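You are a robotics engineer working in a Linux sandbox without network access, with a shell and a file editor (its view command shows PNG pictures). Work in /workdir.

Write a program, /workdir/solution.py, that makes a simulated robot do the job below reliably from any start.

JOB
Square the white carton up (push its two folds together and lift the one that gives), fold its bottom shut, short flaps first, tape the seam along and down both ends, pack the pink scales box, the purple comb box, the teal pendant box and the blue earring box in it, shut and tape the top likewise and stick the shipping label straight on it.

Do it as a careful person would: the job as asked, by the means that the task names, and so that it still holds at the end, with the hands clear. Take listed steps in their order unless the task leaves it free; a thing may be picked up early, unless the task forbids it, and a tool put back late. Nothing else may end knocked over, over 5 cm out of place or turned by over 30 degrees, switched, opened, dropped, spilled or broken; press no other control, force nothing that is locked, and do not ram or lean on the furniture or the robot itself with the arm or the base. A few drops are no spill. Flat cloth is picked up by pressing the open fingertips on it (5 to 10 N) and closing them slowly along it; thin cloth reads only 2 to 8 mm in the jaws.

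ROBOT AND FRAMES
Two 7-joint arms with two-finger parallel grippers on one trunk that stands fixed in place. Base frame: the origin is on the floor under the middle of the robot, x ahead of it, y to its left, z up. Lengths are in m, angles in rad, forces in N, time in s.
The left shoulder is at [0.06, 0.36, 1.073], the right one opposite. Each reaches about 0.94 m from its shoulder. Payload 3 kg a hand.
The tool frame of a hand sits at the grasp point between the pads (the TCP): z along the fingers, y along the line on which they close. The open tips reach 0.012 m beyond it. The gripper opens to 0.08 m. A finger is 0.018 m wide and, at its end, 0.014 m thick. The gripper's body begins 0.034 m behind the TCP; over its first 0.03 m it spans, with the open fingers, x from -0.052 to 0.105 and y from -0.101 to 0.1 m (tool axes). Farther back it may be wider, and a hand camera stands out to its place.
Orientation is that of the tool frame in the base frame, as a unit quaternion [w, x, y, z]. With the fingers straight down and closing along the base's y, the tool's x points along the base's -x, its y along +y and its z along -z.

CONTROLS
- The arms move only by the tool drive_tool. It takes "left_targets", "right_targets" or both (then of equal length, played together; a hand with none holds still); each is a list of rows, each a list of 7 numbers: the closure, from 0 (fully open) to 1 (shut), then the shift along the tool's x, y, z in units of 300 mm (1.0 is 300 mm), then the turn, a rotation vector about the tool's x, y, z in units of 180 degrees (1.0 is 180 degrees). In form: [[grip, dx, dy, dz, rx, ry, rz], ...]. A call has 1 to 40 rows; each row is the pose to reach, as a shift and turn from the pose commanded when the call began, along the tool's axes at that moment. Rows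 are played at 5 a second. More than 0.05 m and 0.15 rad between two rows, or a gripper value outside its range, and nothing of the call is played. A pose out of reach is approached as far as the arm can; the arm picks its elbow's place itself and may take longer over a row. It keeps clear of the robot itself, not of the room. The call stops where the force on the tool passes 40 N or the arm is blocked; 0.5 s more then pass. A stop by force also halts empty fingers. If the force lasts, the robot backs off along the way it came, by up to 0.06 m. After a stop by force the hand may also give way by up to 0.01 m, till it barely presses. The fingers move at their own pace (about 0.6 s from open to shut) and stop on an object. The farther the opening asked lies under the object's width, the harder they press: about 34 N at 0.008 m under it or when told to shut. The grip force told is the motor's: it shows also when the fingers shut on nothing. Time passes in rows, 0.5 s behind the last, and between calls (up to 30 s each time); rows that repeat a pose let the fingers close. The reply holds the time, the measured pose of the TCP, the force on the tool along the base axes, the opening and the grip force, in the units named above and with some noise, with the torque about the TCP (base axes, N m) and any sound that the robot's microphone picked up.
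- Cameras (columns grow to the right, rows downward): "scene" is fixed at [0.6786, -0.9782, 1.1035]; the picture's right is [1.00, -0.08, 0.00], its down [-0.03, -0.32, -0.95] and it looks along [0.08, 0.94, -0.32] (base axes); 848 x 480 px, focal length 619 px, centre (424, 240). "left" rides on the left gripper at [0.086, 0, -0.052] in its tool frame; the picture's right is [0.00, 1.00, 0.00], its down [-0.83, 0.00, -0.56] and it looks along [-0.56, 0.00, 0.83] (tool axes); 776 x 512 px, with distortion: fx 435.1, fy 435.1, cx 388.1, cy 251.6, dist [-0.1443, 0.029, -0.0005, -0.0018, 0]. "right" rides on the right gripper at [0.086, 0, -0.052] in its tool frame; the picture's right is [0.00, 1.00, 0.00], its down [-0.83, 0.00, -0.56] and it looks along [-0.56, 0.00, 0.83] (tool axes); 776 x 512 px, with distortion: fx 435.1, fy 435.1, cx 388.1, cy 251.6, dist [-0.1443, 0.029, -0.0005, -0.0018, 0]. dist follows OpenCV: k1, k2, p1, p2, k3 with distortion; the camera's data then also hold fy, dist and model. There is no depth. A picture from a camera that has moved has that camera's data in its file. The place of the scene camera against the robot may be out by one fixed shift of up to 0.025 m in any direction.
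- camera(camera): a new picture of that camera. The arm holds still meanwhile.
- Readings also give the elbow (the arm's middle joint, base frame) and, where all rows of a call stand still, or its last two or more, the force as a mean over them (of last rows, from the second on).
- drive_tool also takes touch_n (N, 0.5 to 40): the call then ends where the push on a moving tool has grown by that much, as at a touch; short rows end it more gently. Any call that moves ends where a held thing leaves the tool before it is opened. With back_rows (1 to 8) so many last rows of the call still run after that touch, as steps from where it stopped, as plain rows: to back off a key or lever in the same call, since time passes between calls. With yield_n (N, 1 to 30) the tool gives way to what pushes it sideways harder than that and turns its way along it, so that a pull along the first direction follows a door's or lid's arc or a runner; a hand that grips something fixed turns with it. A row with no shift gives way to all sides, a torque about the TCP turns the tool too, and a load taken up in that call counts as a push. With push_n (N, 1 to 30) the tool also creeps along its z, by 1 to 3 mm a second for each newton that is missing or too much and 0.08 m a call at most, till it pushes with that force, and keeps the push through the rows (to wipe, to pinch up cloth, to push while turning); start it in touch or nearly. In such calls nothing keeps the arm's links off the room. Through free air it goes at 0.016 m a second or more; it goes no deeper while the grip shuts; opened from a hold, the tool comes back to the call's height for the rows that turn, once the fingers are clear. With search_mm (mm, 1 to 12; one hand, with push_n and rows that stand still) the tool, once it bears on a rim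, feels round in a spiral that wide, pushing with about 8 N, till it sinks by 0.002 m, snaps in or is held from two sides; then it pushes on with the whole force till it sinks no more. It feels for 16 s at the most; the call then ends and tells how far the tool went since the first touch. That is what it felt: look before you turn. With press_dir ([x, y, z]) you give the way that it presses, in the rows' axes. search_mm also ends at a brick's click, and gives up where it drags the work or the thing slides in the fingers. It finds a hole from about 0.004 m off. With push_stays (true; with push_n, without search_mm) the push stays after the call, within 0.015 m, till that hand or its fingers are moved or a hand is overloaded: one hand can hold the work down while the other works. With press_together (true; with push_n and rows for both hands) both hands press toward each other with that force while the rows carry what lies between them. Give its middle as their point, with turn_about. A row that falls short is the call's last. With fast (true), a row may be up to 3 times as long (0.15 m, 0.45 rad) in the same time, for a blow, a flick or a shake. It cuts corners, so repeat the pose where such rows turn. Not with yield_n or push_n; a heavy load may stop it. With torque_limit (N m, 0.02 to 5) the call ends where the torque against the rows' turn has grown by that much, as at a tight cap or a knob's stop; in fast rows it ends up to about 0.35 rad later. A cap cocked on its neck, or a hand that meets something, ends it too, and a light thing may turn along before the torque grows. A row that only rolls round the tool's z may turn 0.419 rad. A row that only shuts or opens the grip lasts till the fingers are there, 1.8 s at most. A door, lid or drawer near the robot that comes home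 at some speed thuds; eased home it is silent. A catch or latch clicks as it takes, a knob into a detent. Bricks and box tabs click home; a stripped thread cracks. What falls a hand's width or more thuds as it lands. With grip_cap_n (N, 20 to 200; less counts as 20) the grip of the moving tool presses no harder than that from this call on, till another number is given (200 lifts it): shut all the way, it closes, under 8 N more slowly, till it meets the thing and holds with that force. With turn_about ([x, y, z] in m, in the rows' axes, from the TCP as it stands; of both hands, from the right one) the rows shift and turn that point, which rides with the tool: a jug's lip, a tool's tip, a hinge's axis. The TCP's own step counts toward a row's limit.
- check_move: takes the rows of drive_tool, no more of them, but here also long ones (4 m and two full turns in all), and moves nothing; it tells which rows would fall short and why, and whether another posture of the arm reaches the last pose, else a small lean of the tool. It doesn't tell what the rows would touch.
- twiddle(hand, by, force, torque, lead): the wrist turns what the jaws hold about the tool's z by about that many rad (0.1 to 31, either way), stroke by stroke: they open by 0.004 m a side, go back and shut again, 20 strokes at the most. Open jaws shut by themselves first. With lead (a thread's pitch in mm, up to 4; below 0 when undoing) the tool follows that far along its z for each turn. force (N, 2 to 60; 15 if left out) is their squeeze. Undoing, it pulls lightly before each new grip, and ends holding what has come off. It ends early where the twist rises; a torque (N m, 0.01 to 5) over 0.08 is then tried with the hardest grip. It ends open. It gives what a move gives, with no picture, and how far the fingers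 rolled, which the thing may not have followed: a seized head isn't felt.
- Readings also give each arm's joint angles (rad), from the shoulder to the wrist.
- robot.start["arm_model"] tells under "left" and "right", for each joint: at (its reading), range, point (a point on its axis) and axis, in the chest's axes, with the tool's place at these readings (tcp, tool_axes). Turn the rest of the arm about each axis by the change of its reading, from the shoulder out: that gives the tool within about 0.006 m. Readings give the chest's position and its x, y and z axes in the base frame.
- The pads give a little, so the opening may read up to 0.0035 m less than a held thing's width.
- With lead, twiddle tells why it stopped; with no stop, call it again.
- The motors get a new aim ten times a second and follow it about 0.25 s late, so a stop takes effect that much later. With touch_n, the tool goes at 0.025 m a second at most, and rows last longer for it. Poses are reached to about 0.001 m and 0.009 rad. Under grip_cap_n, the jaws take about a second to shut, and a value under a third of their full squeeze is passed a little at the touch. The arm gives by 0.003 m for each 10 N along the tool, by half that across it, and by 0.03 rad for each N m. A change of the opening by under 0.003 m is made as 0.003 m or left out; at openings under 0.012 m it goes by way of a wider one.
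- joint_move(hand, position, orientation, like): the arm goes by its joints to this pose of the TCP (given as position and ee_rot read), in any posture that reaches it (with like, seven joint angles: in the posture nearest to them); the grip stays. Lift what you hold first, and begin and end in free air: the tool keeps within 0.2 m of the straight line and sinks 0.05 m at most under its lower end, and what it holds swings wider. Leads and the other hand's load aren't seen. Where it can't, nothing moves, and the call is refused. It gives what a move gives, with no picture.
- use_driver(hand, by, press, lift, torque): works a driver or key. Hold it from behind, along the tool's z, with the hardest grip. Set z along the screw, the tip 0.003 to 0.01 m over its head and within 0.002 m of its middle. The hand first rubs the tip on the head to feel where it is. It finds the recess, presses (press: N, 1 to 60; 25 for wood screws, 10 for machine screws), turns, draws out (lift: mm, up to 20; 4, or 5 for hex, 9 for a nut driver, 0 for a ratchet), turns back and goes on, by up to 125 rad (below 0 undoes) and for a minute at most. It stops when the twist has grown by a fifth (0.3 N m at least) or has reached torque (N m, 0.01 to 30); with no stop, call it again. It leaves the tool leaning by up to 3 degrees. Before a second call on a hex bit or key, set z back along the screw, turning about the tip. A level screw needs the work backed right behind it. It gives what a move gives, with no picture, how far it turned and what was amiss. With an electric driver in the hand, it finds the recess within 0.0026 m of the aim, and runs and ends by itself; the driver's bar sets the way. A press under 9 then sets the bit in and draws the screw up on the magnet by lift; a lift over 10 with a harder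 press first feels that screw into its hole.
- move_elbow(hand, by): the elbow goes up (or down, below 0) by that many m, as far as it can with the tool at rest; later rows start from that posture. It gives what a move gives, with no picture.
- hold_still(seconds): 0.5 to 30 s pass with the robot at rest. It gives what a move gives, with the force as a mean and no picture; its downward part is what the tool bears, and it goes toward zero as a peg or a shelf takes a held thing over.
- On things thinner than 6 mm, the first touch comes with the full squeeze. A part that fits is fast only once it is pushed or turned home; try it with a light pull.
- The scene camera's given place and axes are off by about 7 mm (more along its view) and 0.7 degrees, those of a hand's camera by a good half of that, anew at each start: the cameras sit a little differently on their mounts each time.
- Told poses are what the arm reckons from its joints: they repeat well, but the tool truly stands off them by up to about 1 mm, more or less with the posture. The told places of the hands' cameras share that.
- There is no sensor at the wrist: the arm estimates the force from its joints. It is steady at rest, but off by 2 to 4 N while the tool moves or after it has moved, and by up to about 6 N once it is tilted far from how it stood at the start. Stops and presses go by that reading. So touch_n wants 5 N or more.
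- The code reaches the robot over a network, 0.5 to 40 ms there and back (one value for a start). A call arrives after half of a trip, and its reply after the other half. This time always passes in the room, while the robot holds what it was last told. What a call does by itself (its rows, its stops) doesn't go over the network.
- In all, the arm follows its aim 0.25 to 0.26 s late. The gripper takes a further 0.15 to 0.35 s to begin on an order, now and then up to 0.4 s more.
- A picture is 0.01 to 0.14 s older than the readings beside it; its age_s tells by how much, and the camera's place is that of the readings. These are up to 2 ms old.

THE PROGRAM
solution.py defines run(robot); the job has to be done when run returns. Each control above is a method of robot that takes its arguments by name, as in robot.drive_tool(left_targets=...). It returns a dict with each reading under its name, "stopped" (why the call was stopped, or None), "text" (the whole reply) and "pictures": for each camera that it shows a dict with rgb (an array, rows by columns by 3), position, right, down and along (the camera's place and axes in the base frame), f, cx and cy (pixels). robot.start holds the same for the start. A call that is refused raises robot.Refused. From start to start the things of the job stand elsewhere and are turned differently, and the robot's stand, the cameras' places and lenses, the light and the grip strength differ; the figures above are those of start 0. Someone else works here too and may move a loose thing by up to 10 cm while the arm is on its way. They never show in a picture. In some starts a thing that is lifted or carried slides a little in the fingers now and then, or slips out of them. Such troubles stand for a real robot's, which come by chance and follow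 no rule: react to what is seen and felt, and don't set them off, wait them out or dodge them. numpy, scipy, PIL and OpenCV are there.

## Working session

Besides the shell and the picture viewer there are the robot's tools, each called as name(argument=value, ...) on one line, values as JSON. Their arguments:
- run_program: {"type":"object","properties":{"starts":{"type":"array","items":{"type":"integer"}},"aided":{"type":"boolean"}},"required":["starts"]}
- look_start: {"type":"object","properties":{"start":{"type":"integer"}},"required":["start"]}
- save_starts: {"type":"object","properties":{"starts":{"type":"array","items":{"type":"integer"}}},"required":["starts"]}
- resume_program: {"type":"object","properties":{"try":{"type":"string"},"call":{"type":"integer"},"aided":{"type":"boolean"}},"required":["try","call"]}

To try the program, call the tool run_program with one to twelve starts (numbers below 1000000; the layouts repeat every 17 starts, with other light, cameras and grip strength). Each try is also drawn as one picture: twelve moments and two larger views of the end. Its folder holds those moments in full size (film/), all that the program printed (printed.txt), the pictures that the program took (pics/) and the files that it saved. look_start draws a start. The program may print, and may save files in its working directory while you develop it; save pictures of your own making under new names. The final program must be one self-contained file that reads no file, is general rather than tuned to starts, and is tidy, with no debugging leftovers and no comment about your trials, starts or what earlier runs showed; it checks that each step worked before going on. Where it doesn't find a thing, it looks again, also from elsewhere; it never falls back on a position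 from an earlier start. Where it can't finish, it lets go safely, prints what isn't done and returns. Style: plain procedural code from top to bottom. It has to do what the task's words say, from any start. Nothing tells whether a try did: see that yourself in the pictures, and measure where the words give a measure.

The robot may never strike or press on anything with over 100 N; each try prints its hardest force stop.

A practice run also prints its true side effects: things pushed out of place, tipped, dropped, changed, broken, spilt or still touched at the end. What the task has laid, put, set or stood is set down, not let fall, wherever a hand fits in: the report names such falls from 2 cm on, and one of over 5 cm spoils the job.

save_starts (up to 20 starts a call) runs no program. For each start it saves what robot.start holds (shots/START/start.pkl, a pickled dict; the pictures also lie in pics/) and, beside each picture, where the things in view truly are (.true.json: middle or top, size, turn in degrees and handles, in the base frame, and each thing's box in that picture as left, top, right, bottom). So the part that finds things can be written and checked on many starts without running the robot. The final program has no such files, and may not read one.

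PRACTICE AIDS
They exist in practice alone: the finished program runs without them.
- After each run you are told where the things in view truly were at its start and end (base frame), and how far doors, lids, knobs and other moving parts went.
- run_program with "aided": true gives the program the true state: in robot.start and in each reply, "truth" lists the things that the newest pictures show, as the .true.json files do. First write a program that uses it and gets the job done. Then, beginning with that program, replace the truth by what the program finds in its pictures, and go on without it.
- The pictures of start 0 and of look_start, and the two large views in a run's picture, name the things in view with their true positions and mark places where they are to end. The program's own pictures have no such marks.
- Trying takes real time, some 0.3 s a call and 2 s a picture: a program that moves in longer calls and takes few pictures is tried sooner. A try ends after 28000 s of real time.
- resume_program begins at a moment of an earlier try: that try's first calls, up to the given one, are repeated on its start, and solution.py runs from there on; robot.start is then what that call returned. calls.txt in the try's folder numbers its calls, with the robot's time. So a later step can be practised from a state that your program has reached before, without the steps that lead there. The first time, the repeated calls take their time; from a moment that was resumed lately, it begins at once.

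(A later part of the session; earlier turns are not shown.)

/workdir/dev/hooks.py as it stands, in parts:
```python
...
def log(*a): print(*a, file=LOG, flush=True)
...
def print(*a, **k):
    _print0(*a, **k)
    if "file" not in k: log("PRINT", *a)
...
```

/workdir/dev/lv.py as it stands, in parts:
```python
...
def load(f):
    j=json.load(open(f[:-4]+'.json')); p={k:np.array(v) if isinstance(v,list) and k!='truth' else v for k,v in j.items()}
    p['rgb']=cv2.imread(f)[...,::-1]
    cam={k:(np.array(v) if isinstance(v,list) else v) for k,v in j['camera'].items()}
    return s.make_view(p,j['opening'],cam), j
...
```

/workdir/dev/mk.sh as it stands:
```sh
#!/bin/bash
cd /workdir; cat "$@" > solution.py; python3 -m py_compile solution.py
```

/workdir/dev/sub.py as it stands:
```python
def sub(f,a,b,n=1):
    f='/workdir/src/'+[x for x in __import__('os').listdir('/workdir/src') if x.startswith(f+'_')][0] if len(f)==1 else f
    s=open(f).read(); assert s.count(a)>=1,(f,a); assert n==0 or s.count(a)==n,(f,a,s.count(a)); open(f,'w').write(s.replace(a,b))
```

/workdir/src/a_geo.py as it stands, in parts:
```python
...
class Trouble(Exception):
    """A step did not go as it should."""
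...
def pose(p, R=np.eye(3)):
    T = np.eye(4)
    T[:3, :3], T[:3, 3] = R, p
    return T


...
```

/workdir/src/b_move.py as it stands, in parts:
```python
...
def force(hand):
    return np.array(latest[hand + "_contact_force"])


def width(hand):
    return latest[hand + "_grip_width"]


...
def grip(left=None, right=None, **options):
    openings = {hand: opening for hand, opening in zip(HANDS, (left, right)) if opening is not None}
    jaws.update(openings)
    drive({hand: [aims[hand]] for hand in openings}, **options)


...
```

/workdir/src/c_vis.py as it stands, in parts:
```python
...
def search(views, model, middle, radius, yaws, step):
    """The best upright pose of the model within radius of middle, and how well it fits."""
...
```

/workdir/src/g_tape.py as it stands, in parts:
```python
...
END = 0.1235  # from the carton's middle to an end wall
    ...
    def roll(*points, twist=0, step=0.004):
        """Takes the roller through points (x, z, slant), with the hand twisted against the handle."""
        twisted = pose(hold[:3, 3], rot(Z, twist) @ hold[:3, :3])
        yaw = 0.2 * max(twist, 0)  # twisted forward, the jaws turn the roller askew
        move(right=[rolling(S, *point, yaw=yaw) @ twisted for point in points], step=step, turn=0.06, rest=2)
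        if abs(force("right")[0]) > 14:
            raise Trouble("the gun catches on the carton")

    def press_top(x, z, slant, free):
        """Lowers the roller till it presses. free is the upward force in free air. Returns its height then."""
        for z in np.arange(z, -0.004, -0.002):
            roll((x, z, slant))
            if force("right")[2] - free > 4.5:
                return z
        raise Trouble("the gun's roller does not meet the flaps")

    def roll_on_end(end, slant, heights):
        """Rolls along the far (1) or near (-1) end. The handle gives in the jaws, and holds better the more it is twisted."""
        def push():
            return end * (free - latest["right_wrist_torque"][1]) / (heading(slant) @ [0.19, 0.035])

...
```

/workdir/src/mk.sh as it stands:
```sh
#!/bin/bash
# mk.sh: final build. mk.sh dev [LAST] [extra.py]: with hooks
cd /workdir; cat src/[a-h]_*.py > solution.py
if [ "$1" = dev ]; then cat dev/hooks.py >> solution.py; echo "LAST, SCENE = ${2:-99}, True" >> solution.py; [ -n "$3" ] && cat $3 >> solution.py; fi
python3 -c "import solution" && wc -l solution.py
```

View /workdir/dev/m.jpg

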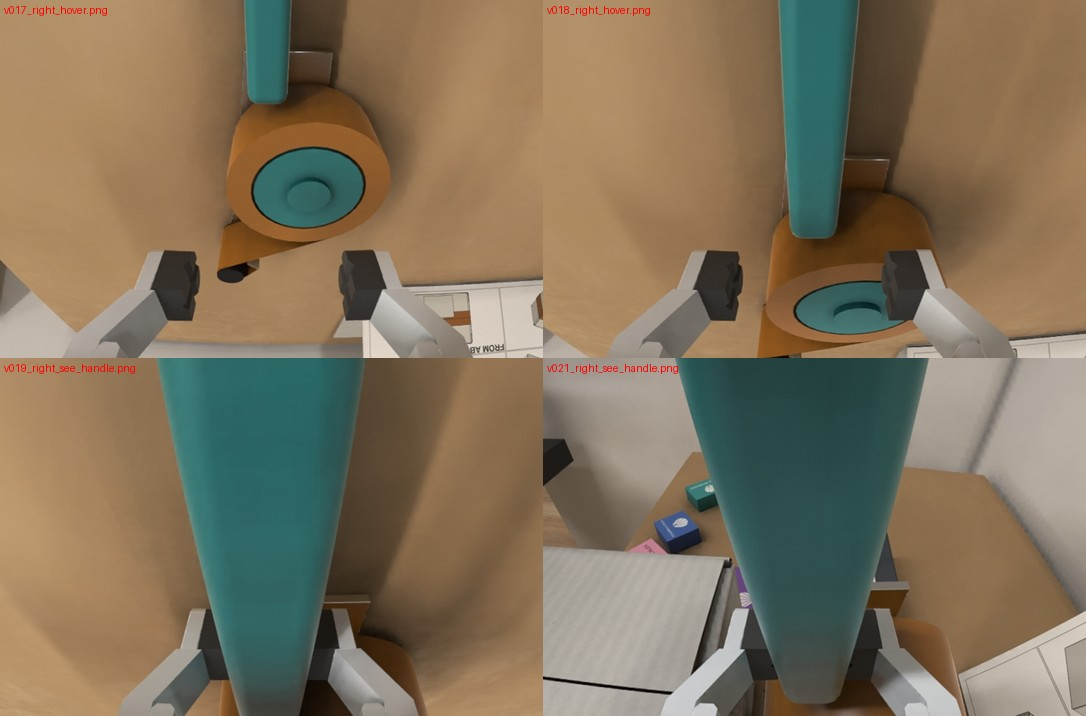

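```bash
cd /workdir && cat > dev/tg.sh <<'E'
#!/bin/bash
# tg.sh DIR from to: taping log with the gun's true centre
sed -n "/^$2 /,/^$3 /p" /workdir/runs/$1/log.txt | grep -v "pic v" | sed -E 's/ t[0-9]+ / /; s/\/roll:[0-9]+//; s/ e-?[0-9]+,[0-9]+//; s/roll_on_end/end/; s/press_top/top/; s/tape_seam\///; s/heard: //; s/, /,/g; s/C\[[^;]*(; |$)//' | awk '/^ *=/{printf " %s", $0; next} {printf "\n%s", $0}' | sed -E 's/ += / /' | cut -c1-110
E
chmod +x dev/tg.sh; dev/tg.sh 090_start47 450 470; dev/tg.sh 090_start47 356 386
```

```text
450 end r[826,-142,1065] F[2,-1,-7] T-0.29 w27.8 gun[.836 -.134 1.004] y-163.0 t89
451 end r[826,-142,1064] F[2,-1,-7] T-0.64 w28.3 gun[.836 -.134 1.003] y-162.0 t89
452 end r[826,-143,1076] F[2,-1,-8] T-0.41 w28.5 rip gun[.835 -.135 1.015] y-161.0 t88
453 end r[826,-142,1076] F[2,-1,-7] T-0.54 w28.8 gun[.834 -.134 1.014] y-164.0 t89
454 end r[826,-142,1076] F[4,-1,-7] T-0.45 w29.3 gun[.834 -.134 1.014] y-164.0 t88
455 end r[827,-142,1076] F[2,-1,-6] T-0.43 w29.5 gun[.833 -.135 1.013] y-162.0 t88
456 end r[827,-142,1089] F[4,-1,-8] T-0.46 w29.5 gun[.833 -.134 1.026] y-164.0 t88
457 end r[827,-142,1100] F[3,-1,-7] T-0.68 w29.7 gun[.833 -.134 1.037] y-163.0 t88
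458 end r[827,-142,1111] F[3,-1,-7] T-0.59 w30.0 gun[.833 -.134 1.049] y-164.0 t88
459 lay_tape r[731,-145,1151] F[0,-1,-6] T0.40 w22.0 gun[.764 -.139 1.092] y-10.0 t87
460 lay_tape r[731,-145,1151] F[0,-1,-6] T0.39 w22.0
461 top r[731,-145,1149] F[-1,0,-6] T0.34 w22.0 gun[.764 -.139 1.09] y-10.0 t87
462 top r[731,-145,1147] F[0,-1,-6] T0.33 w22.0 gun[.764 -.139 1.089] y-10.0 t87
463 top r[732,-144,1145] F[-1,-1,-4] T0.07 w22.0 gun[.765 -.139 1.087] y-10.0 t87
464 top r[732,-144,1144] F[-1,-1,-4] T-0.16 w22.0 gun[.766 -.139 1.085] y-10.0 t87
465 top r[732,-144,1141] F[2,0,-6] T-0.19 w22.0 gun[.766 -.139 1.083] y-10.0 t87
466 top r[732,-144,1140] F[2,-1,-2] T-0.24 w22.0 gun[.766 -.139 1.082] y-10.0 t87
467 top r[732,-144,1139] F[2,-1,-1] T-0.36 w22.0 gun[.767 -.138 1.081] y-9.0 t87
468 lay_tape r[692,-146,1137] F[6,-1,-6] T-0.38 w25.5 gun[.738 -.139 1.084] y-5.0 t86
PRINT Laying the gun down,because the gun's roller hangs on the carton's edge.
469 return_gun/grip:169 r[692,-146,1137] F[6,-1,-6] T-0.37 w25.5
470 return_gun/withdraw_gun:1048 r[686,-140,1160] F[-1,-2,-8] T0.26 w22.0 snap,rip

356 end r[358,-154,1057] F[-3,-1,0] T-0.44 w25.0 gun[.424 -.149 1.046] y-1.0 t88
357 end r[360,-154,1057] F[-2,0,-2] T-0.46 w25.0 gun[.426 -.149 1.046] y-1.0 t88
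358 end r[363,-154,1057] F[-1,-1,-1] T-0.44 w25.0 rip gun[.428 -.148 1.046] y-1.0 t88
359 end r[364,-153,1057] F[-2,-2,-1] T-0.45 w25.0 gun[.43 -.148 1.046] y-1.0 t88
360 end r[364,-154,1057] F[-1,-1,-3] T-0.17 w25.0
361 end r[364,-155,1057] F[-2,-1,-4] T0.03 w24.5 gun[.43 -.149 1.045] y-1.0 t88
362 end r[364,-156,1057] F[-1,-1,-4] T-0.10 w24.0 gun[.431 -.15 1.046] y-1.0 t88
363 end r[365,-156,1057] F[-2,-1,-4] T-0.04 w23.5 gun[.431 -.15 1.045] y0.0 t88
364 end r[364,-157,1057] F[0,0,-3] T0.10 w22.7 gun[.431 -.151 1.045] y0.0 t88
365 end r[364,-158,1056] F[-1,-1,-3] T0.05 w22.5 gun[.432 -.152 1.045] y0.0 t89
366 end r[364,-159,1056] F[-1,0,-5] T-0.05 w22.0
367 end r[364,-160,1056] F[-1,-1,-6] T0.54 w22.0 gun[.432 -.154 1.045] y0.0 t89
368 end r[364,-160,1046] F[-1,-2,-1] T-0.33 w22.0 gun[.432 -.154 1.039] y1.0 t89
369 end r[365,-161,1046] F[0,-2,-4] T0.21 w22.0
370 end r[365,-162,1045] F[-1,-2,-7] T0.61 w22.0 gun[.432 -.154 1.038] y1.0 t89
371 end r[365,-162,1035] F[-2,-1,0] T-0.49 w22.0 gun[.432 -.155 1.032] y1.0 t89
372 end r[365,-162,1034] F[-1,-1,-3] T0.15 w22.0 gun[.433 -.155 1.031] y1.0 t89
373 end r[365,-163,1033] F[-2,0,-6] T0.58 w22.0 gun[.433 -.155 1.031] y2.0 t89
374 end r[365,-164,1024] F[0,-1,-1] T-0.31 w22.0 rip gun[.433 -.156 1.025] y2.0 t89
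375 end r[365,-165,1024] F[-1,-1,-5] T0.04 w22.0 gun[.433 -.156 1.024] y2.0 t89
376 end r[365,-165,1023] F[0,-2,-6] T0.56 w22.0 gun[.433 -.156 1.024] y3.0 t89
377 end r[365,-166,1013] F[-1,-1,-1] T-0.40 w22.0 gun[.433 -.157 1.018] y3.0 t89
378 end r[365,-166,1012] F[-1,-1,-4] T0.11 w22.0 gun[.433 -.157 1.017] y3.0 t89
379 lay_tape r[395,-163,1040] F[-2,-1,-3] T-0.18 w22.5 rip gun[.463 -.154 1.035] y2.0 t88
380 lay_tape r[411,-161,1049] F[-2,-2,-4] T-0.36 w23.2 gun[.477 -.153 1.041] y2.0 t88
381 lay_tape r[423,-161,1056] F[-1,-1,-1] T-0.37 w23.8 rip gun[.489 -.152 1.045] y2.0 t87
382 lay_tape r[436,-159,1062] F[-2,-1,0] T-0.45 w24.5 gun[.501 -.15 1.049] y2.0 t87
383 lay_tape r[450,-158,1068] F[-3,-1,0] T-0.64 w25.3 gun[.514 -.149 1.052] y2.0 t86
384 return_gun/grip:169 r[450,-158,1068] F[-3,-1,0] T-0.63 w25.3
385 return_gun/withdraw_gun:1048 r[430,-154,1082] F[1,-1,-4] T0.00 w23.8 rip gun[.494 -.146 1.061] y1.0 t87   
387 return_gun/withdraw_gun:1049 r[722,-436,962] F[-1,-1,-7] T0.26 w22.0 snap gun[.739 -.425 .897] y95.0 t95
389 return_gun/withdraw_gun:1050 r[715,-438,790] F[1,0,-3] T0.32 w22.0 gun[.743 -.499 .777] y-80.0 t3      = g
391 return_gun/put_gun_back:1000 r[685,-596,795] F[1,0,-4] T0.08 w22.0 gun[.749 -.576 .777] y3.0 t3
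392 return_gun/put_gun_back:1001 r[685,-597,783] F[0,0,0] T-0.04 w22.0 TOUCH gun[.75 -.576 .769] y3.0 t0
393 put_gun_back/grip:169 r[685,-597,783] F[0,0,0] T0.10 w50.0
394 return_gun/put_gun_back:1004 r[688,-595,969] F[0,0,-2] T0.07 w50.0
395 park/travel:198 l[580,221,1086] F[0,1,0] T-0.03 w79.5 
396 travel/settle:177 l[581,220,1079] F[-1,2,0] T-0.25 w79.5 
397 locate_carton/tuck_elbow:184 l[581,220,1080] F[-1,2,0] T-0.25 w79.5
398 locate_carton/tuck_elbow:189 l[647,141,1080] F[2,2,-2] T-0.26 w79.5 r[688,-595,969] F[0,-1,-2] T0.08 w50.0
399 locate_carton/travel:198 l[645,142,930] F[3,2,0] T-0.14 w79.5 r[648,-418,929] F[0,-1,-3] T0.10 w50.0 e-48,
400 travel/settle:177 l[647,141,930] F[3,3,0] T-0.05 w79.5
401 travel/settle:177 r[646,-418,930] F[0,-2,-2] T0.18 w50.0 
   fit 0.90 [ 0.6369 -0.1439] 2.0
   fit 0.78 [ 0.6412 -0.1339] 1.9
   carton seen [ 0.639  -0.1389] 2.0
404 seam_taped/travel:198 l[520,-144,1039] F[0,1,0] T0.01 w79.5
405 travel/settle:177 l[519,-143,1039] F[0,1,0] T0.02 w79.5 
407 park/travel:198 l[578,220,1078] F[0,0,-1] T-0.11 w79.5
408 travel/settle:177 l[580,219,1080] F[0,1,-1] T0.01 w79.5
409 seam_taped/travel:198 r[738,-186,1079] F[-1,-2,-2] T-0.06 w50.0
410 seam_taped/travel:198 r[759,-135,1039] F[1,0,-2] T0.15 w50.0 
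412 park/travel:198 r[580,-479,1080] F[-1,-2,-2] T0.11 w50.0 
413 hold_flaps/grip:169 l[580,220,1080] F[1,1,0] T0.01 w63.5
414 hold_flaps/travel:198 l[571,-141,1034] F[2,0,-1] T0.13 w63.5 
415 travel/settle:177 l[572,-141,1035] F[1,1,-1] T0.10 w63.5
416 hold_flaps:1025 l[572,-142,948] F[2,1,0] T0.17 w63.5
417 hold_flaps:1026 l[572,-142,943] F[2,2,3] T0.31 w63.5
418 take_gun/grip:169 r[580,-479,1080] F[-1,0,-1] T0.03 w50.0
419 locate/travel:198 r[711,-576,980] F[1,1,-2] T0.25 w50.0 
   see gun True 0.94 [ 0.747  -0.5759] 3.9 err [-3  0  0] 1 0.7s
421 hover/travel:198 r[735,-593,889] F[1,0,-1] T0.18 w50.0
   see gun True 0.83 [ 0.7476 -0.5758] 2.9 err [-2  0  0] -0 0.7s
423 hover/travel:198 r[701,-595,824] F[1,0,0] T0.18 w50.0
   see gun True 0.93 [ 0.7451 -0.5766] 3.8 err [-5 -1  0] 1 0.7s
425 take_gun:989 r[701,-595,769] F[0,-1,0] T0.14 w50.0
426 take_gun/grip:169 r[701,-595,770] F[0,-2,0] T0.06 w22.0 gun[.75 -.575 .769] y3.0 t0
   handle [-1.  0. -8.] 0.138 plate 13 [-50.  17.   7.]
428 bring_gun:1032 r[700,-594,794] F[1,-1,-4] T0.28 w22.0 gun[.748 -.575 .787] y3.0 t7
429 bring_gun:1035 r[723,-430,963] F[-1,0,-6] T0.27 w22.0 gun[.74 -.431 .906] y-89.0 t79
430 bring_gun:1035 r[723,-435,963] F[-1,-1,-6] T0.33 w22.0 gun[.74 -.42 .909] y90.0 t96
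   handle [0. 0. 1.] 0.246 plate 19 [-52.  17.  22.]
432 bring_gun:1035 r[805,-133,981] F[-1,-3,-6] T0.31 w22.0 gun[.826 -.117 .928] y57.0 t96      = 
   handle [0. 0. 2.] 0.255 plate 22 [-52.  17.  22.]
434 lay_tape r[838,-141,1064] F[0,-2,-8] T0.32 w22.0 gun[.85 -.133 1.006] y-170.0 t89
435 end r[831,-141,1064] F[0,-2,-8] T0.36 w22.0 gun[.842 -.133 1.006] y-169.0 t89
436 end r[829,-141,1064] F[0,-1,-8] T0.24 w22.0 gun[.841 -.133 1.006] y-169.0 t89
437 end r[827,-141,1063] F[1,-1,-7] T0.11 w22.0 gun[.839 -.133 1.006] y-169.0 t89
438 end r[826,-142,1064] F[2,-2,-6] T-0.15 w22.0 gun[.838 -.133 1.006] y-169.0 t89
439 end r[826,-142,1064] F[2,-1,-7] T-0.20 w22.0 gun[.838 -.133 1.007] y-168.0 t89
440 end r[826,-142,1064] F[2,-1,-6] T-0.14 w22.5 gun[.838 -.133 1.007] y-167.0 t89
441 end r[826,-142,1064] F[3,-2,-7] T-0.26 w23.0 gun[.837 -.133 1.005] y-169.0 t89
442 end r[825,-142,1064] F[2,-1,-7] T-0.46 w23.5 gun[.837 -.133 1.006] y-168.0 t89
443 end r[826,-142,1064] F[2,-2,-6] T-0.38 w24.0 gun[.837 -.133 1.005] y-167.0 t89
444 end r[826,-142,1064] F[2,0,-6] T-0.31 w24.5
445 end r[826,-142,1064] F[3,0,-6] T-0.36 w25.0 gun[.837 -.134 1.005] y-166.0 t89
446 end r[826,-142,1064] F[2,-1,-7] T-0.49 w25.5 gun[.837 -.133 1.004] y-164.0 t89
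447 end r[826,-142,1064] F[3,-2,-7] T-0.42 w26.0 gun[.837 -.134 1.004] y-165.0 t89
448 end r[827,-142,1064] F[2,0,-7] T-0.46 w26.7 gun[.838 -.134 1.004] y-162.0 t89
449 end r[826,-142,1064] F[2,-1,-6] T-0.45 w27.2 gun[.836 -.133 1.003] y-163.0 t89
450 end r[826,-142,1065] F[2,-1,-7] T-0.29 w27.8 gun[.836 -.134 1.004] y-163.0 t89
451 end r[826,-142,1064] F[2,-1,-7] T-0.64 w28.3 gun[.836 -.134 1.003] y-162.0 t89
452 end r[826,-143,1076] F[2,-1,-8] T-0.41 w28.5 rip gun[.835 -.135 1.015] y-161.0 t88
453 end r[826,-142,1076] F[2,-1,-7] T-0.54 w28.8 gun[.834 -.134 1.014] y-164.0 t89
454 end r[826,-142,1076] F[4,-1,-7] T-0.45 w29.3 gun[.834 -.134 1.014] y-164.0 t88
455 end r[827,-142,1076] F[2,-1,-6] T-0.43 w29.5 gun[.833 -.135 1.013] y-162.0 t88
456 end r[827,-142,1089] F[4,-1,-8] T-0.46 w29.5 gun[.833 -.134 1.026] y-164.0 t88
457 end r[827,-142,1100] F[3,-1,-7] T-0.68 w29.7 gun[.833 -.134 1.037] y-163.0 t88
458 end r[827,-142,1111] F[3,-1,-7] T-0.59 w30.0 gun[.833 -.134 1.049] y-164.0 t88
459 lay_tape r[731,-145,1151] F[0,-1,-6] T0.40 w22.0 gun[.764 -.139 1.092] y-10.0 t87
460 lay_tape r[731,-145,1151] F[0,-1,-6] T0.39 w22.0
461 top r[731,-145,1149] F[-1,0,-6] T0.34 w22.0 gun[.764 -.139 1.09] y-10.0 t87
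462 top r[731,-145,1147] F[0,-1,-6] T0.33 w22.0 gun[.764 -.139 1.089] y-10.0 t87
463 top r[732,-144,1145] F[-1,-1,-4] T0.07 w22.0 gun[.765 -.139 1.087] y-10.0 t87
464 top r[732,-144,1144] F[-1,-1,-4] T-0.16 w22.0 gun[.766 -.139 1.085] y-10.0 t87
465 top r[732,-144,1141] F[2,0,-6] T-0.19 w22.0 gun[.766 -.139 1.083] y-10.0 t87
466 top r[732,-144,1140] F[2,-1,-2] T-0.24 w22.0 gun[.766 -.139 1.082] y-10.0 t87
467 top r[732,-144,1139] F[2,-1,-1] T-0.36 w22.0 gun[.767 -.138 1.081] y-9.0 t87
468 lay_tape r[692,-146,1137] F[6,-1,-6] T-0.38 w25.5 gun[.738 -.139 1.084] y-5.0 t86
PRINT Laying the gun down,because the gun's roller hangs on the carton's edge.
469 return_gun/grip:169 r[692,-146,1137] F[6,-1,-6] T-0.37 w25.5
470 return_gun/withdraw_gun:1048 r[686,-140,1160] F[-1,-2,-8] T0.26 w22.0 snap,rip gun[.719 -.133 1.098] y-7.0
472 return_gun/withdraw_gun:1049 r[723,-434,963] F[-2,-1,-7] T0.23 w22.0 snap gun[.74 -.421 .896] y90.0 t95
474 return_gun/withdraw_gun:1050 r[715,-436,791] F[1,-1,-3] T0.36 w22.0 gun[.744 -.5 .777] y-80.0 t3
476 return_gun/put_gun_back:1000 r[684,-596,795] F[0,0,-4] T0.13 w22.0 gun[.751 -.575 .777] y3.0 t3
477 return_gun/put_gun_back:1001 r[685,-595,783] F[-2,-1,1] T0.12 w22.0 TOUCH gun[.752 -.574 .769] y3.0 t0
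478 put_gun_back/grip:169 r[685,-595,784] F[0,-1,0] T0.03 w50.0
479 return_gun/put_gun_back:1004 r[685,-595,968] F[1,0,-2] T0.20 w50.0
480 park/travel:198 l[582,220,1081] F[1,2,0] T0.09 w63.5
481 travel/settle:177 l[580,219,1080] F[1,2,0] T0.05 w63.5
482 locate_carton/tuck_elbow:184 l[580,220,1080] F[1,2,0] T0.06 w63.5
483 locate_carton/tuck_elbow:189 l[639,141,1080] F[3,0,-1] T-0.28 w63.5 r[685,-595,969] F[0,0,-1] T0.03 w50.0 
484 locate_carton/travel:198 l[639,141,930] F[4,1,1] T-0.14 w63.5 r[639,-418,929] F[-2,-1,-2] T0.22 w50.0 e-48
   fit 0.91 [ 0.6225 -0.1432] 4.6
   fit 0.77 [ 0.6265 -0.133 ] 4.2
   carton seen [ 0.6245 -0.1381] 4.4
487 carry_carton/grip:169 l[639,141,930] F[4,1,1] T-0.12 w69.5 r[639,-418,929] F[-2,-1,-2] T0.23 w70.0 e-48,12
488 true_up/carry_carton:857 l[612,24,914] F[4,1,0] T-0.19 w69.5 r[637,-300,913] F[-2,-2,-3] T0.11 w70.0 e-43,
489 true_up/carry_carton:858 l[616,-29,914] F[3,2,0] T-0.01 w69.5 r[633,-247,912] F[-1,-1,-2] T0.13 w70.0 e-41
490 true_up/carry_carton:860 l[617,-36,916] F[2,5,0] T0.02 w69.8 r[633,-240,916] F[0,-4,-3] T0.18 w70.0 e-41,1
491 true_up/carry_carton:860 l[617,-36,916] F[2,7,0] T0.00 w69.8 r[633,-240,916] F[0,-5,-3] T0.29 w70.0 e-41,1
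492 true_up/carry_carton:860 l[617,-36,916] F[1,9,0] T0.00 w70.0 r[633,-240,916] F[1,-8,-4] T0.27 w70.0 e-41,1
493 true_up/carry_carton:865 l[645,-36,918] F[0,9,-2] T0.11 w70.0 r[646,-240,917] F[-1,-7,-3] T0.10 w70.0 e-41
494 true_up/carry_carton:866 l[646,-36,916] F[1,10,0] T0.16 w69.8 r[646,-240,914] F[1,-8,-2] T0.22 w70.0 e-41,
495 true_up/carry_carton:867 l[645,-15,916] F[3,1,-1] T-0.07 w69.5 r[645,-261,914] F[-1,0,-2] T0.25 w70.0 e-41
496 true_up/carry_carton:868 l[645,26,964] F[2,1,-1] T-0.19 w69.5 r[645,-301,962] F[0,-1,-3] T0.31 w70.0 e-42,
497 locate_carton/travel:198 l[645,142,930] F[4,1,0] T-0.11 w69.5 r[645,-418,928] F[0,0,-2] T0.27 w70.0 e-48,1
498 travel/settle:177 r[646,-418,931] F[-2,-2,-3] T0.14 w70.0
   fit 0.90 [ 0.6426 -0.1428] -0.3
   fit 0.76 [ 0.6472 -0.133 ] -0.1
   carton seen [ 0.6449 -0.1379] -0.2
501 seam_taped/travel:198 l[524,-138,1040] F[2,1,0] T0.30 w69.5 
503 park/travel:198 l[580,220,1080] F[1,1,0] T0.11 w69.5
504 seam_taped/travel:198 r[744,-189,1081] F[-1,-2,0] T-0.03 w70.0
505 seam_taped/travel:198 r[765,-139,1040] F[0,0,-1] T0.20 w70.0 
507 park/travel:198 r[580,-480,1081] F[-1,-1,-1] T0.08 w70.0 
508 hold_flaps/grip:169 l[580,220,1080] F[1,0,-1] T0.12 w63.5
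509 hold_flaps/travel:198 l[579,-138,1034] F[1,1,-1] T0.26 w63.5 
510 hold_flaps:1025 l[578,-138,948] F[1,2,0] T0.22 w63.5
511 hold_flaps:1026 l[578,-138,943] F[1,2,4] T0.34 w63.5
512 take_gun/grip:169 r[580,-480,1081] F[-1,0,-2] T0.11 w50.0
513 locate/travel:198 r[711,-577,980] F[-1,0,-1] T-0.05 w50.0 
   see gun True 0.94 [ 0.7497 -0.5741] 3.8 err [-2  0  0] 1 0.7s
515 hover/travel:198 r[738,-592,890] F[0,-1,-1] T0.15 w50.0
   see gun True 0.83 [ 0.7502 -0.5753] 4.1 err [-2 -1  0] 1 0.6s
517 hover/travel:198 r[704,-595,824] F[1,-1,0] T0.21 w50.0
   see gun True 0.93 [ 0.7473 -0.5752] 3.9 err [-5 -1  0] 1 0.6s
519 take_gun:989 r[704,-595,769] F[0,0,1] T0.08 w50.0
520 take_gun/grip:169 r[704,-596,770] F[-1,0,0] T-0.13 w22.0 gun[.752 -.575 .769] y4.0 t0
   handle [-1.  0. -8.] 0.14 plate 11 [-49.  17.   7.]
522 bring_gun:1032 r[704,-595,793] F[0,0,-5] T0.25 w22.0 gun[.751 -.575 .786] y4.0 t7
523 bring_gun:1035 r[723,-430,962] F[-2,-1,-7] T0.21 w22.0 gun[.739 -.42 .897] y-88.0 t75
524 bring_gun:1035 r[724,-436,964] F[0,-1,-7] T0.33 w22.0 gun[.741 -.41 .905] y112.0 t91      = gun[.741 -.41 
   handle [ 3.  0. 16.] 0.167 plate 34 [-55.  17.  33.]
PRINT Laying the gun down,because the gun has slid in the fingers.
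526 return_gun/grip:169 r[724,-436,964] F[0,-1,-7] T0.34 w21.7 gun[.741 -.41 .905] y114.0 t91
528 return_gun/withdraw_gun:1050 r[716,-437,793] F[-1,0,2] T0.12 w21.7 gun[.743 -.492 .769] y-80.0 t0
530 return_gun/put_gun_back:1000 r[686,-596,795] F[0,1,-4] T0.17 w21.7 gun[.744 -.576 .77] y3.0 t0
531 return_gun/put_gun_back:1001 r[686,-596,794] F[-1,0,-2] T0.13 w21.7 TOUCH gun[.744 -.576 .769] y3.0 t0
532 put_gun_back/grip:169 r[686,-596,794] F[0,0,-1] T0.16 w49.8
533 return_gun/put_gun_back:1004 r[686,-595,969] F[0,0,-2] T0.11 w49.8 
534 park/travel:198 l[581,220,1081] F[1,0,0] T0.13 w63.5 
535 locate_carton/tuck_elbow:184 l[581,220,1081] F[1,0,0] T0.14 w63.5
536 locate_carton/tuck_elbow:189 l[645,142,1080] F[2,2,0] T-0.10 w63.5 r[686,-595,969] F[-1,0,0] T-0.01 w49.8 
537 locate_carton/travel:198 l[645,142,930] F[3,1,0] T-0.02 w63.5 r[644,-417,929] F[-1,-1,-2] T0.18 w49.8 e-49
   fit 0.90 [ 0.643 -0.143] -0.2
   fit 0.76 [ 0.6475 -0.1329] -0.1
   carton seen [ 0.6452 -0.1379] -0.1
540 seam_taped/travel:198 l[525,-137,1040] F[0,2,1] T0.04 w63.5 
542 park/travel:198 l[580,221,1081] F[2,2,-1] T0.21 w63.5
543 seam_taped/travel:198 r[743,-188,1078] F[-1,0,-2] T-0.14 w49.8
544 seam_taped/travel:198 r[764,-136,1036] F[0,0,-2] T0.17 w49.8
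545 travel/settle:177 r[765,-138,1039] F[0,0,-2] T0.16 w49.8 
547 park/travel:198 r[580,-479,1081] F[0,0,0] T0.16 w49.8
548 hold_flaps/grip:169 l[580,220,1081] F[0,0,-2] T-0.01 w63.5
549 hold_flaps/travel:198 l[578,-137,1035] F[2,1,-1] T0.21 w63.5
550 hold_flaps:1025 l[578,-138,948] F[0,1,-1] T0.03 w63.5
551 hold_flaps:1026 l[578,-138,944] F[0,2,3] T0.09 w63.5
552 take_gun/grip:169 r[579,-479,1081] F[0,-1,-1] T0.04 w49.8
553 locate/travel:198 r[711,-577,981] F[-1,0,-1] T0.00 w49.8
554 travel/settle:177 r[711,-577,980] F[0,0,-1] T0.07 w49.8 
   see gun True 0.94 [ 0.7413 -0.576 ] 3.5 err [-3  0  0] 0 0.7s
556 hover/travel:198 r[730,-593,888] F[1,0,0] T0.31 w49.8
   see gun True 0.86 [ 0.7418 -0.5766] 3.6 err [-2 -1  0] 1 0.7s
558 hover/travel:198 r[695,-596,824] F[0,-2,-1] T0.08 w49.8
   see gun True 0.93 [ 0.7395 -0.5767] 3.4 err [-5 -1  0] 0 0.8s
560 take_gun:989 r[695,-596,769] F[0,0,0] T0.13 w49.8
561 take_gun/grip:169 r[695,-596,769] F[1,-1,3] T0.29 w22.0
   handle [-1.  0. -8.] 0.135 plate 14 [-50.  18.   6.]
563 bring_gun:1032 r[695,-596,793] F[0,-1,-5] T0.08 w22.0 gun[.743 -.576 .786] y3.0 t7
564 bring_gun:1035 r[723,-430,962] F[0,-1,-8] T0.38 w22.0 gun[.74 -.42 .9] y-88.0 t75
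565 bring_gun:1035 r[724,-436,963] F[-1,-1,-7] T0.25 w22.0 gun[.741 -.409 .907] y97.0 t92      = gun[.741 -.40
   handle [ 3.  0. 16.] 0.185 plate 36 [-52.  17.  33.]
PRINT Laying the gun down,because the gun has slid in the fingers.
567 return_gun/grip:169 r[724,-436,964] F[-1,-2,-7] T0.27 w21.7 gun[.741 -.409 .908] y98.0 t92
569 return_gun/withdraw_gun:1050 r[715,-436,793] F[0,0,2] T0.22 w22.0 gun[.742 -.488 .769] y-80.0 t0
571 return_gun/put_gun_back:1000 r[685,-595,795] F[0,0,-3] T0.24 w21.7 gun[.739 -.576 .77] y3.0 t1
572 return_gun/put_gun_back:1001 r[685,-596,794] F[0,1,-3] T0.20 w21.7 TOUCH gun[.74 -.576 .769] y3.0 t0
573 put_gun_back/grip:169 r[685,-596,794] F[-1,-1,-1] T0.00 w49.8 gun[.74 -.575 .769] y3.0 t0
574 return_gun/put_gun_back:1004 r[688,-595,968] F[-1,1,-2] T-0.02 w49.8
575 park/travel:198 l[579,220,1081] F[1,1,0] T0.10 w63.5 
576 travel/settle:177 l[580,220,1080] F[1,1,0] T0.13 w63.5
577 locate_carton/tuck_elbow:184 l[580,220,1080] F[1,1,0] T0.12 w63.5
578 locate_carton/tuck_elbow:189 l[645,142,1080] F[2,2,-1] T-0.22 w63.5 r[687,-595,969] F[-1,0,-2] T0.08 w49.8
579 locate_carton/travel:198 l[645,141,930] F[4,1,0] T0.10 w63.5 r[647,-418,930] F[0,-2,-4] T0.42 w49.8 e-51,1
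580 travel/settle:177 r[646,-417,930] F[-2,-2,-2] T0.33 w49.8 
   fit 0.90 [ 0.6427 -0.1432] -0.3
   fit 0.77 [ 0.6471 -0.1333] -0.1
   carton seen [ 0.6449 -0.1382] -0.2
583 seam_taped/travel:198 l[524,-138,1040] F[1,2,-1] T0.27 w63.5 
585 park/travel:198 l[580,220,1079] F[1,0,-1] T0.05 w63.5
586 seam_taped/travel:198 r[743,-188,1079] F[-1,-1,0] T0.09 w49.8
587 seam_taped/travel:198 r[765,-138,1038] F[-1,1,-2] T-0.04 w49.8
588 travel/settle:177 r[766,-139,1040] F[0,0,-1] T0.15 w49.8 
590 park/travel:198 r[579,-480,1079] F[0,3,-1] T0.32 w49.8 
591 travel/settle:177 r[580,-480,1080] F[-1,1,-1] T0.15 w49.8
592 hold_flaps/grip:169 l[580,220,1079] F[2,0,0] T0.29 w63.5
593 hold_flaps/travel:198 l[578,-139,1035] F[2,2,-1] T0.05 w63.5 
594 hold_flaps:1025 l[578,-138,948] F[2,0,-1] T-0.09 w63.5
595 hold_flaps:1026 l[578,-138,943] F[0,1,3] T0.05 w63.5
596 take_gun/grip:169 r[580,-480,1080] F[-1,1,0] T0.02 w49.8
597 locate/travel:198 r[712,-578,980] F[0,-1,0] T0.11 w49.8 
   see gun True 0.94 [ 0.7381 -0.575 ] 3.4 err [-2  0  0] 0 0.6s
599 hover/travel:198 r[727,-592,889] F[0,0,0] T0.00 w49.8
   see gun True 0.84 [ 0.7383 -0.5759] 3.9 err [-2 -1  0] 1 0.8s
601 hover/travel:198 r[692,-595,825] F[-1,-1,0] T0.02 w49.8
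   see gun True 0.93 [ 0.736  -0.5756] 3.6 err [-4 -1  0] 1 0.8s
603 take_gun:989 r[692,-596,770] F[0,0,0] T0.24 w49.8
604 take_gun/grip:169 r[692,-596,770] F[1,0,0] T0.08 w22.0 gun[.74 -.575 .769] y4.0 t0
   handle [-1.  0. -8.] 0.133 plate 12 [-49.  18.   6.]
606 bring_gun:1032 r[692,-596,794] F[-1,1,-4] T-0.01 w22.0 gun[.74 -.576 .787] y4.0 t7
607 bring_gun:1035 r[723,-430,962] F[-1,0,-5] T0.32 w22.0 gun[.74 -.435 .906] y-88.0 t77
608 bring_gun:1035 r[724,-436,963] F[-1,0,-6] T0.34 w22.0 gun[.741 -.422 .909] y92.0 t96
   handle [0. 0. 0.] 0.25 plate 19 [-52.  17.  21.]
610 bring_gun:1035 r[812,-140,982] F[-1,-2,-7] T0.44 w22.0 gun[.833 -.126 .929] y59.0 t96      = 
   handle [0. 0. 1.] 0.262 plate 22 [-52.  17.  20.]
612 lay_tape r[846,-148,1064] F[-1,0,-6] T0.24 w22.0 gun[.858 -.141 1.008] y-171.0 t89
613 end r[838,-148,1064] F[0,0,-5] T0.38 w22.0 gun[.85 -.141 1.008] y-171.0 t89
614 end r[836,-148,1064] F[-1,0,-6] T0.18 w22.0 gun[.847 -.141 1.007] y-171.0 t89
615 end r[834,-148,1064] F[0,-1,-7] T0.27 w22.0 gun[.846 -.141 1.008] y-171.0 t89
616 end r[832,-148,1065] F[2,0,-7] T-0.13 w22.0 gun[.844 -.141 1.008] y-169.0 t89
617 end r[832,-148,1064] F[3,-1,-6] T-0.15 w22.0 gun[.844 -.141 1.008] y-168.0 t89
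618 end r[833,-148,1064] F[1,-1,-6] T-0.28 w22.2 gun[.845 -.141 1.007] y-169.0 t89
619 end r[832,-149,1064] F[1,-2,-7] T-0.35 w22.7 gun[.844 -.142 1.007] y-169.0 t89
620 end r[833,-148,1065] F[2,-1,-6] T-0.38 w23.2 gun[.844 -.141 1.007] y-167.0 t89
621 end r[833,-148,1065] F[3,-1,-7] T-0.30 w23.8 gun[.844 -.141 1.007] y-168.0 t89
622 end r[833,-148,1064] F[2,-1,-6] T-0.38 w24.3 gun[.844 -.142 1.006] y-168.0 t89
623 end r[833,-149,1064] F[2,-1,-6] T-0.42 w25.0 gun[.844 -.142 1.006] y-169.0 t89
624 end r[833,-148,1065] F[2,-1,-8] T-0.34 w25.5 gun[.844 -.142 1.006] y-166.0 t89
625 end r[833,-149,1065] F[2,0,-7] T-0.39 w26.0 gun[.844 -.142 1.005] y-167.0 t89
626 end r[834,-149,1065] F[2,0,-5] T-0.46 w26.5 gun[.844 -.142 1.005] y-165.0 t89
627 end r[833,-148,1065] F[3,-1,-5] T-0.54 w27.2 gun[.844 -.142 1.005] y-162.0 t88
628 end r[834,-149,1065] F[3,0,-6] T-0.59 w27.8 gun[.844 -.142 1.005] y-163.0 t88
629 end r[833,-148,1064] F[2,0,-6] T-0.56 w28.3 gun[.843 -.142 1.003] y-163.0 t88
630 end r[833,-149,1064] F[2,0,-6] T-0.64 w28.5 gun[.843 -.143 1.003] y-162.0 t88
631 end r[833,-149,1065] F[4,-1,-6] T-0.60 w29.3 gun[.843 -.143 1.004] y-162.0 t88
632 end r[833,-149,1064] F[3,0,-7] T-0.51 w30.0 gun[.842 -.142 1.003] y-162.0 t88
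633 end r[833,-148,1076] F[3,0,-7] T-0.67 w30.0 gun[.842 -.143 1.015] y-161.0 t88
634 end r[833,-149,1089] F[4,1,-6] T-0.61 w30.0 gun[.841 -.143 1.027] y-162.0 t88
635 end r[833,-148,1101] F[1,-1,-7] T-0.43 w30.0 rip gun[.84 -.142 1.039] y-163.0 t88
636 end r[833,-148,1112] F[2,1,-7] T-0.49 w30.2 gun[.84 -.143 1.051] y-163.0 t88
637 lay_tape r[738,-148,1152] F[-1,-1,-6] T0.40 w22.0 gun[.771 -.144 1.094] y-12.0 t87
638 lay_tape r[738,-148,1152] F[-1,0,-6] T0.41 w22.0
639 top r[738,-148,1150] F[-1,-1,-5] T0.44 w22.0 gun[.771 -.144 1.092] y-12.0 t87
640 top r[738,-148,1148] F[0,-1,-5] T0.51 w22.0 gun[.771 -.144 1.09] y-12.0 t87
641 top r[738,-147,1146] F[-1,-2,-4] T0.37 w22.0 gun[.772 -.144 1.089] y-11.0 t87
642 top r[738,-147,1144] F[0,-1,-3] T0.07 w22.0 gun[.773 -.144 1.087] y-11.0 t87
643 top r[739,-148,1142] F[0,0,-3] T-0.04 w22.0 gun[.773 -.144 1.085] y-11.0 t87
644 top r[739,-148,1140] F[2,-1,-4] T-0.12 w22.0 gun[.773 -.144 1.083] y-11.0 t87
645 top r[739,-147,1139] F[3,-2,-2] T-0.19 w22.0 gun[.773 -.144 1.082] y-11.0 t87
646 top r[739,-147,1137] F[2,-1,-1] T-0.33 w22.0 gun[.774 -.144 1.08] y-10.0 t87
647 lay_tape r[700,-148,1136] F[3,-1,-4] T-0.33 w25.3 gun[.745 -.144 1.085] y-7.0 t86
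PRINT Laying the gun down,because the gun's roller hangs on the carton's edge.
648 return_gun/grip:169 r[700,-148,1136] F[3,-1,-4] T-0.35 w25.3
649 return_gun/withdraw_gun:1048 r[693,-141,1158] F[0,-1,-8] T0.36 w22.0 rip gun[.726 -.137 1.097] y-8.0 t88  
651 return_gun/withdraw_gun:1049 r[724,-435,964] F[0,-1,-6] T0.39 w22.0 snap gun[.741 -.422 .897] y91.0 t95
653 return_gun/withdraw_gun:1050 r[716,-437,790] F[-1,0,-1] T0.29 w22.0 gun[.745 -.5 .777] y-80.0 t3
655 return_gun/put_gun_back:1000 r[686,-595,795] F[0,1,-3] T0.17 w22.0 gun[.751 -.575 .776] y3.0 t3
656 return_gun/put_gun_back:1001 r[686,-596,784] F[-1,-1,-2] T-0.06 w22.0 TOUCH gun[.752 -.575 .769] y3.0 t0
657 put_gun_back/grip:169 r[686,-596,784] F[0,0,0] T0.08 w50.0
658 return_gun/put_gun_back:1004 r[686,-596,969] F[0,0,-1] T0.15 w50.0
659 park/travel:198 l[581,220,1081] F[1,0,-1] T-0.02 w63.5
660 travel/settle:177 l[580,220,1080] F[2,0,0] T0.08 w63.5
661 locate_carton/tuck_elbow:184 l[580,220,1080] F[2,0,0] T0.08 w63.5
662 locate_carton/tuck_elbow:189 l[645,142,1080] F[2,1,-2] T-0.10 w63.5 r[686,-596,968] F[0,0,-1] T0.06 w50.0 
663 locate_carton/travel:198 l[644,142,930] F[2,2,0] T-0.13 w63.5 r[645,-418,930] F[-1,0,-3] T0.16 w50.0 e-51,
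   fit 0.90 [ 0.6305 -0.1437] 0.8
   fit 0.76 [ 0.6347 -0.1339] 0.5
   carton seen [ 0.6326 -0.1388] 0.7
666 carry_carton/grip:169 l[644,142,931] F[2,2,0] T-0.13 w69.5 r[645,-418,930] F[-1,-1,-2] T0.15 w70.0 e-51,12
667 true_up/carry_carton:857 l[629,25,915] F[4,2,0] T-0.03 w69.5 r[634,-302,914] F[0,-1,-2] T0.24 w70.0 e-46,1
668 true_up/carry_carton:858 l[630,-29,915] F[3,2,0] T-0.06 w69.5 r[633,-248,914] F[-1,-2,-3] T0.09 w70.0 e-44
669 true_up/carry_carton:860 l[631,-36,917] F[2,5,0] T-0.08 w69.8 r[633,-241,917] F[-1,-4,-3] T0.22 w70.0 e-44
670 true_up/carry_carton:860 l[631,-36,917] F[2,6,0] T-0.08 w69.8 r[634,-241,917] F[-1,-6,-2] T0.21 w70.0 e-44
671 true_up/carry_carton:860 l[631,-37,917] F[2,8,1] T-0.03 w69.8 r[633,-241,916] F[0,-7,-3] T0.24 w70.0 e-44,
672 true_up/carry_carton:860 l[631,-37,917] F[2,10,1] T0.01 w69.8 r[634,-241,916] F[0,-10,-4] T0.28 w70.0 e-44
673 true_up/carry_carton:865 l[645,-36,919] F[1,10,0] T-0.14 w69.8 r[645,-240,919] F[-2,-9,-3] T0.19 w70.0 e-4
674 true_up/carry_carton:866 l[645,-36,917] F[1,9,2] T-0.08 w69.8 r[645,-241,916] F[-1,-10,-1] T0.21 w70.0 e-4
675 true_up/carry_carton:867 l[644,-15,916] F[2,0,1] T-0.14 w69.5 r[644,-262,916] F[-2,1,-2] T0.28 w70.0 e-44,
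676 true_up/carry_carton:868 l[644,25,964] F[3,1,0] T0.15 w69.5 r[644,-302,964] F[-2,0,-2] T0.24 w70.0 e-45,13
677 locate_carton/travel:198 l[645,142,930] F[4,2,0] T-0.15 w69.5 r[644,-418,930] F[-2,-1,-2] T0.39 w70.0 e-51
   fit 0.90 [ 0.6427 -0.143 ] -0.3
   fit 0.75 [ 0.6471 -0.133 ] 0.0
   carton seen [ 0.6449 -0.138 ] -0.1
680 seam_taped/travel:198 l[524,-138,1040] F[1,1,0] T0.20 w69.5
681 travel/settle:177 l[525,-138,1039] F[1,2,0] T0.18 w69.5 
683 park/travel:198 l[580,220,1079] F[0,0,-1] T0.11 w69.5
684 seam_taped/travel:198 r[742,-188,1080] F[0,0,0] T0.17 w70.0
685 seam_taped/travel:198 r[764,-138,1039] F[0,0,-2] T0.11 w70.0
686 travel/settle:177 r[765,-138,1040] F[-1,-1,-1] T0.04 w70.0 
688 park/travel:198 r[581,-480,1081] F[0,1,-1] T0.31 w70.0 
689 travel/settle:177 r[580,-480,1080] F[0,0,0] T0.10 w70.0
TROUBLE the seam could not be taped [('<lambda>',1247),('tape_seam',1172)]
[[1.237,-0.058,-0.962,2.087,-0.049,1.086,0.297],[-0.382,-0.045,0.152,2.098,0.012,1.094,-0.232]] [[0.133,0.355,
PRINT TROUBLE tape the bottom the seam could not be taped 
```

```bash
cd /workdir && cat > dev/tg.sh <<'E'
#!/bin/bash
# tg.sh DIR from to: taping log with the gun's true centre
awk -v a=$2 -v b=$3 '{if ($1+0>0) n=$1+0} n>=a && n<=b' /workdir/runs/$1/log.txt | grep -v "pic v" | sed -E 's/ t[0-9]+ / /; s/\/roll:[0-9]+//; s/ e-?[0-9]+,[0-9]+//; s/roll_on_end/end/; s/press_top/top/; s/tape_seam\///; s/heard: //; s/, /,/g; s/C\[[^;]*(; |$)//' | awk '/^ *=/{printf " %s", $0; next} {printf "\n%s", $0}' | sed -E 's/ += / /' | cut -c1-110 | head -70
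E
cat > dev/bias.py <<'E'
import glob,json,numpy as np,sys
out={'bottom':[], 'top':[]}
for d in sorted(glob.glob('runs/08[4-9]_*')+glob.glob('runs/09*')):
    seen=set()
    for f in sorted(glob.glob(d+'/v*left_seam_taped.json')):
        j=json.load(open(f)); T={t['name']:t for t in j['truth'] or []}; K=np.array(j['things']['carton'])
        st='bottom' if K[2,3]>0.85 else 'top'
        a,b=T.get('white carton front %s flap'%st),T.get('white carton back %s flap'%st)
        if not(a and b) or st in seen: continue
        seen.add(st); c=(np.array(a['centre'])+b['centre'])/2
        out[st].append((K[:2,3]-c[:2])*1000)
for k,v in out.items(): v=np.array(v); print(k,len(v),v.mean(0).round(1),v.std(0).round(1),v.min(0).round(1),v.max(0).round(1))
E
python3 dev/bias.py
python3 - <<'E'
# number of approach steps at far / near end
import glob,re,collections
for d in sorted(glob.glob('/workdir/runs/087_*')):
    L=[l for l in open(d+'/log.txt') if re.match(r'\d+ t',l)]; out=[]; i=0
    while i<len(L):
        if 'roll_on_end' in L[i]:
            xs=[];j=i
            while 'roll_on_end' in L[j]:
                m=re.search(r'r\[(\d+), (-?\d+), (\d+)\] F\[(-?\d+).* T(\S+) w',L[j]); xs.append((int(m[1]),float(m[5]))); j+=1
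            T0=float(re.search(r' T(\S+) w',L[i-1])[1]); e=1 if xs[0][0]>600 else -1
            out.append(('F' if e>0 else 'N')+str(next((k for k,(x,t) in enumerate(xs) if e*(T0-t)>0.18),-1))); i=j
        i+=1
    print(d[-11:],' '.join(out))
E
```

```text
bottom 34 [-0.5 -1.3] [0.9 1.3] [-2.5 -3.3] [1.4 2.4]
top 26 [-0.7 -0.9] [1.  1.2] [-3.2 -2.7] [1.  2.5]
087_start43 F1 F2 N3 F3 N3
087_start44 F2 N0
087_start45 F2 N3 F2 N2
087_start47 F3 N2 F3 N5 F3 N1 F2 N5 F2 N3 F2 N3 F3 N2
087_start49 F2 N3 F2 N3
087_start50 F3 N2 F2 N3
087_start51 F3 N0 F3 N2
087_start52 F4 N1 F3 N3
```

```bash
cd /workdir && cp src/g_tape.py dev/g_tape_090.py && PYTHONPATH=dev python3 - <<'E'
from sub import sub
sub('g', "GRIP = pose([-0.047, -0.0165, 0]", "GRIP = pose([-0.042, -0.0165, 0]")
sub('g', "ray[0] / ray[2] - 0.022)", "ray[0] / ray[2] - 0.027)")
sub('g', '[330:, 430:560]', '[315:, 430:560]')
sub('g', "(160, 330, 330 + np.argmax", "(160, 330, 315 + np.argmax")
sub('g', "min(plate_before, 0.018) + 0.011 < plate", "min(plate_before, 0.013) + 0.014 < plate")
sub('g', """        for x in end * (END + np.arange(0.014, 0.007, -0.002)):
            roll((x, heights[0], slant))
            if push() > 1.5:
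                break
""", """        for x in end * (END + np.arange(0.016, 0.001, -0.002)):
            roll((x, heights[0], slant))
            if push() > 1.5 or width("right") > held + 0.0004:
                break
""")
sub('g', 'if push() > 4.8 or width("right") > 0.031 or twist > 22:', 'if push() > 4.5 or width("right") > 0.031 or twist > 19:')
sub('g', """    roll((x + 0.004, 0, -6), (x + 0.004, 0.03, 4), (x - 0.024, 0.03, 15))
    free = force("right")[2]
    z = press_top(x - 0.024, 0.028, 15, free)
    hold, z = pose((0.008 - z) * X) @ hold, 0.008  # the height of the touch tells how far the gun has crept in the jaws
    roll((0.07, z, 15))
    if width("right") > held + 0.001:
        raise Trouble("the gun's roller hangs on the carton's edge")
""", """    roll((x + 0.004, 0, -6), (x + 0.004, 0.032, 4), (x - 0.026, 0.032, 15))
    free, z = force("right")[2], 0.008
    crept = press_top(x - 0.026, 0.028, 15, free) - z  # how far the gun has crept out of the jaws
    hold = pose(-crept * X) @ hold
    roll((0.07, z, 20))
    if width("right") > held + 0.001:
        raise Trouble("the gun's roller hangs on the carton's edge")
    if crept > 0.009:  # the gun stands balanced on its roller, and is taken closer again
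        grip(right=0.028)
        hold = pose(crept * X) @ hold
        roll((0.07, z + 0.002, 20))
        grip(right=0)
""")
sub('g', """    roll(*[(x - END, z, 56) for x, z in ((-0.003, 0.008), (-0.01, 0.006), (-0.016, 0), (-0.018, -0.016))])
    x, twist = roll_on_end(-1, 56, np.linspace(-0.016, -0.06, 5))
""", """    roll((-0.003 - END, 0.008, 52), (-0.012 - END, 0.006, 52), (-0.02 - END, 0, 52), (-0.021 - END, -0.016, 57))
    x, twist = roll_on_end(-1, 58, np.linspace(-0.016, -0.06, 5))
""")
E
src/mk.sh dev 4
```

```text
1377 solution.py
```

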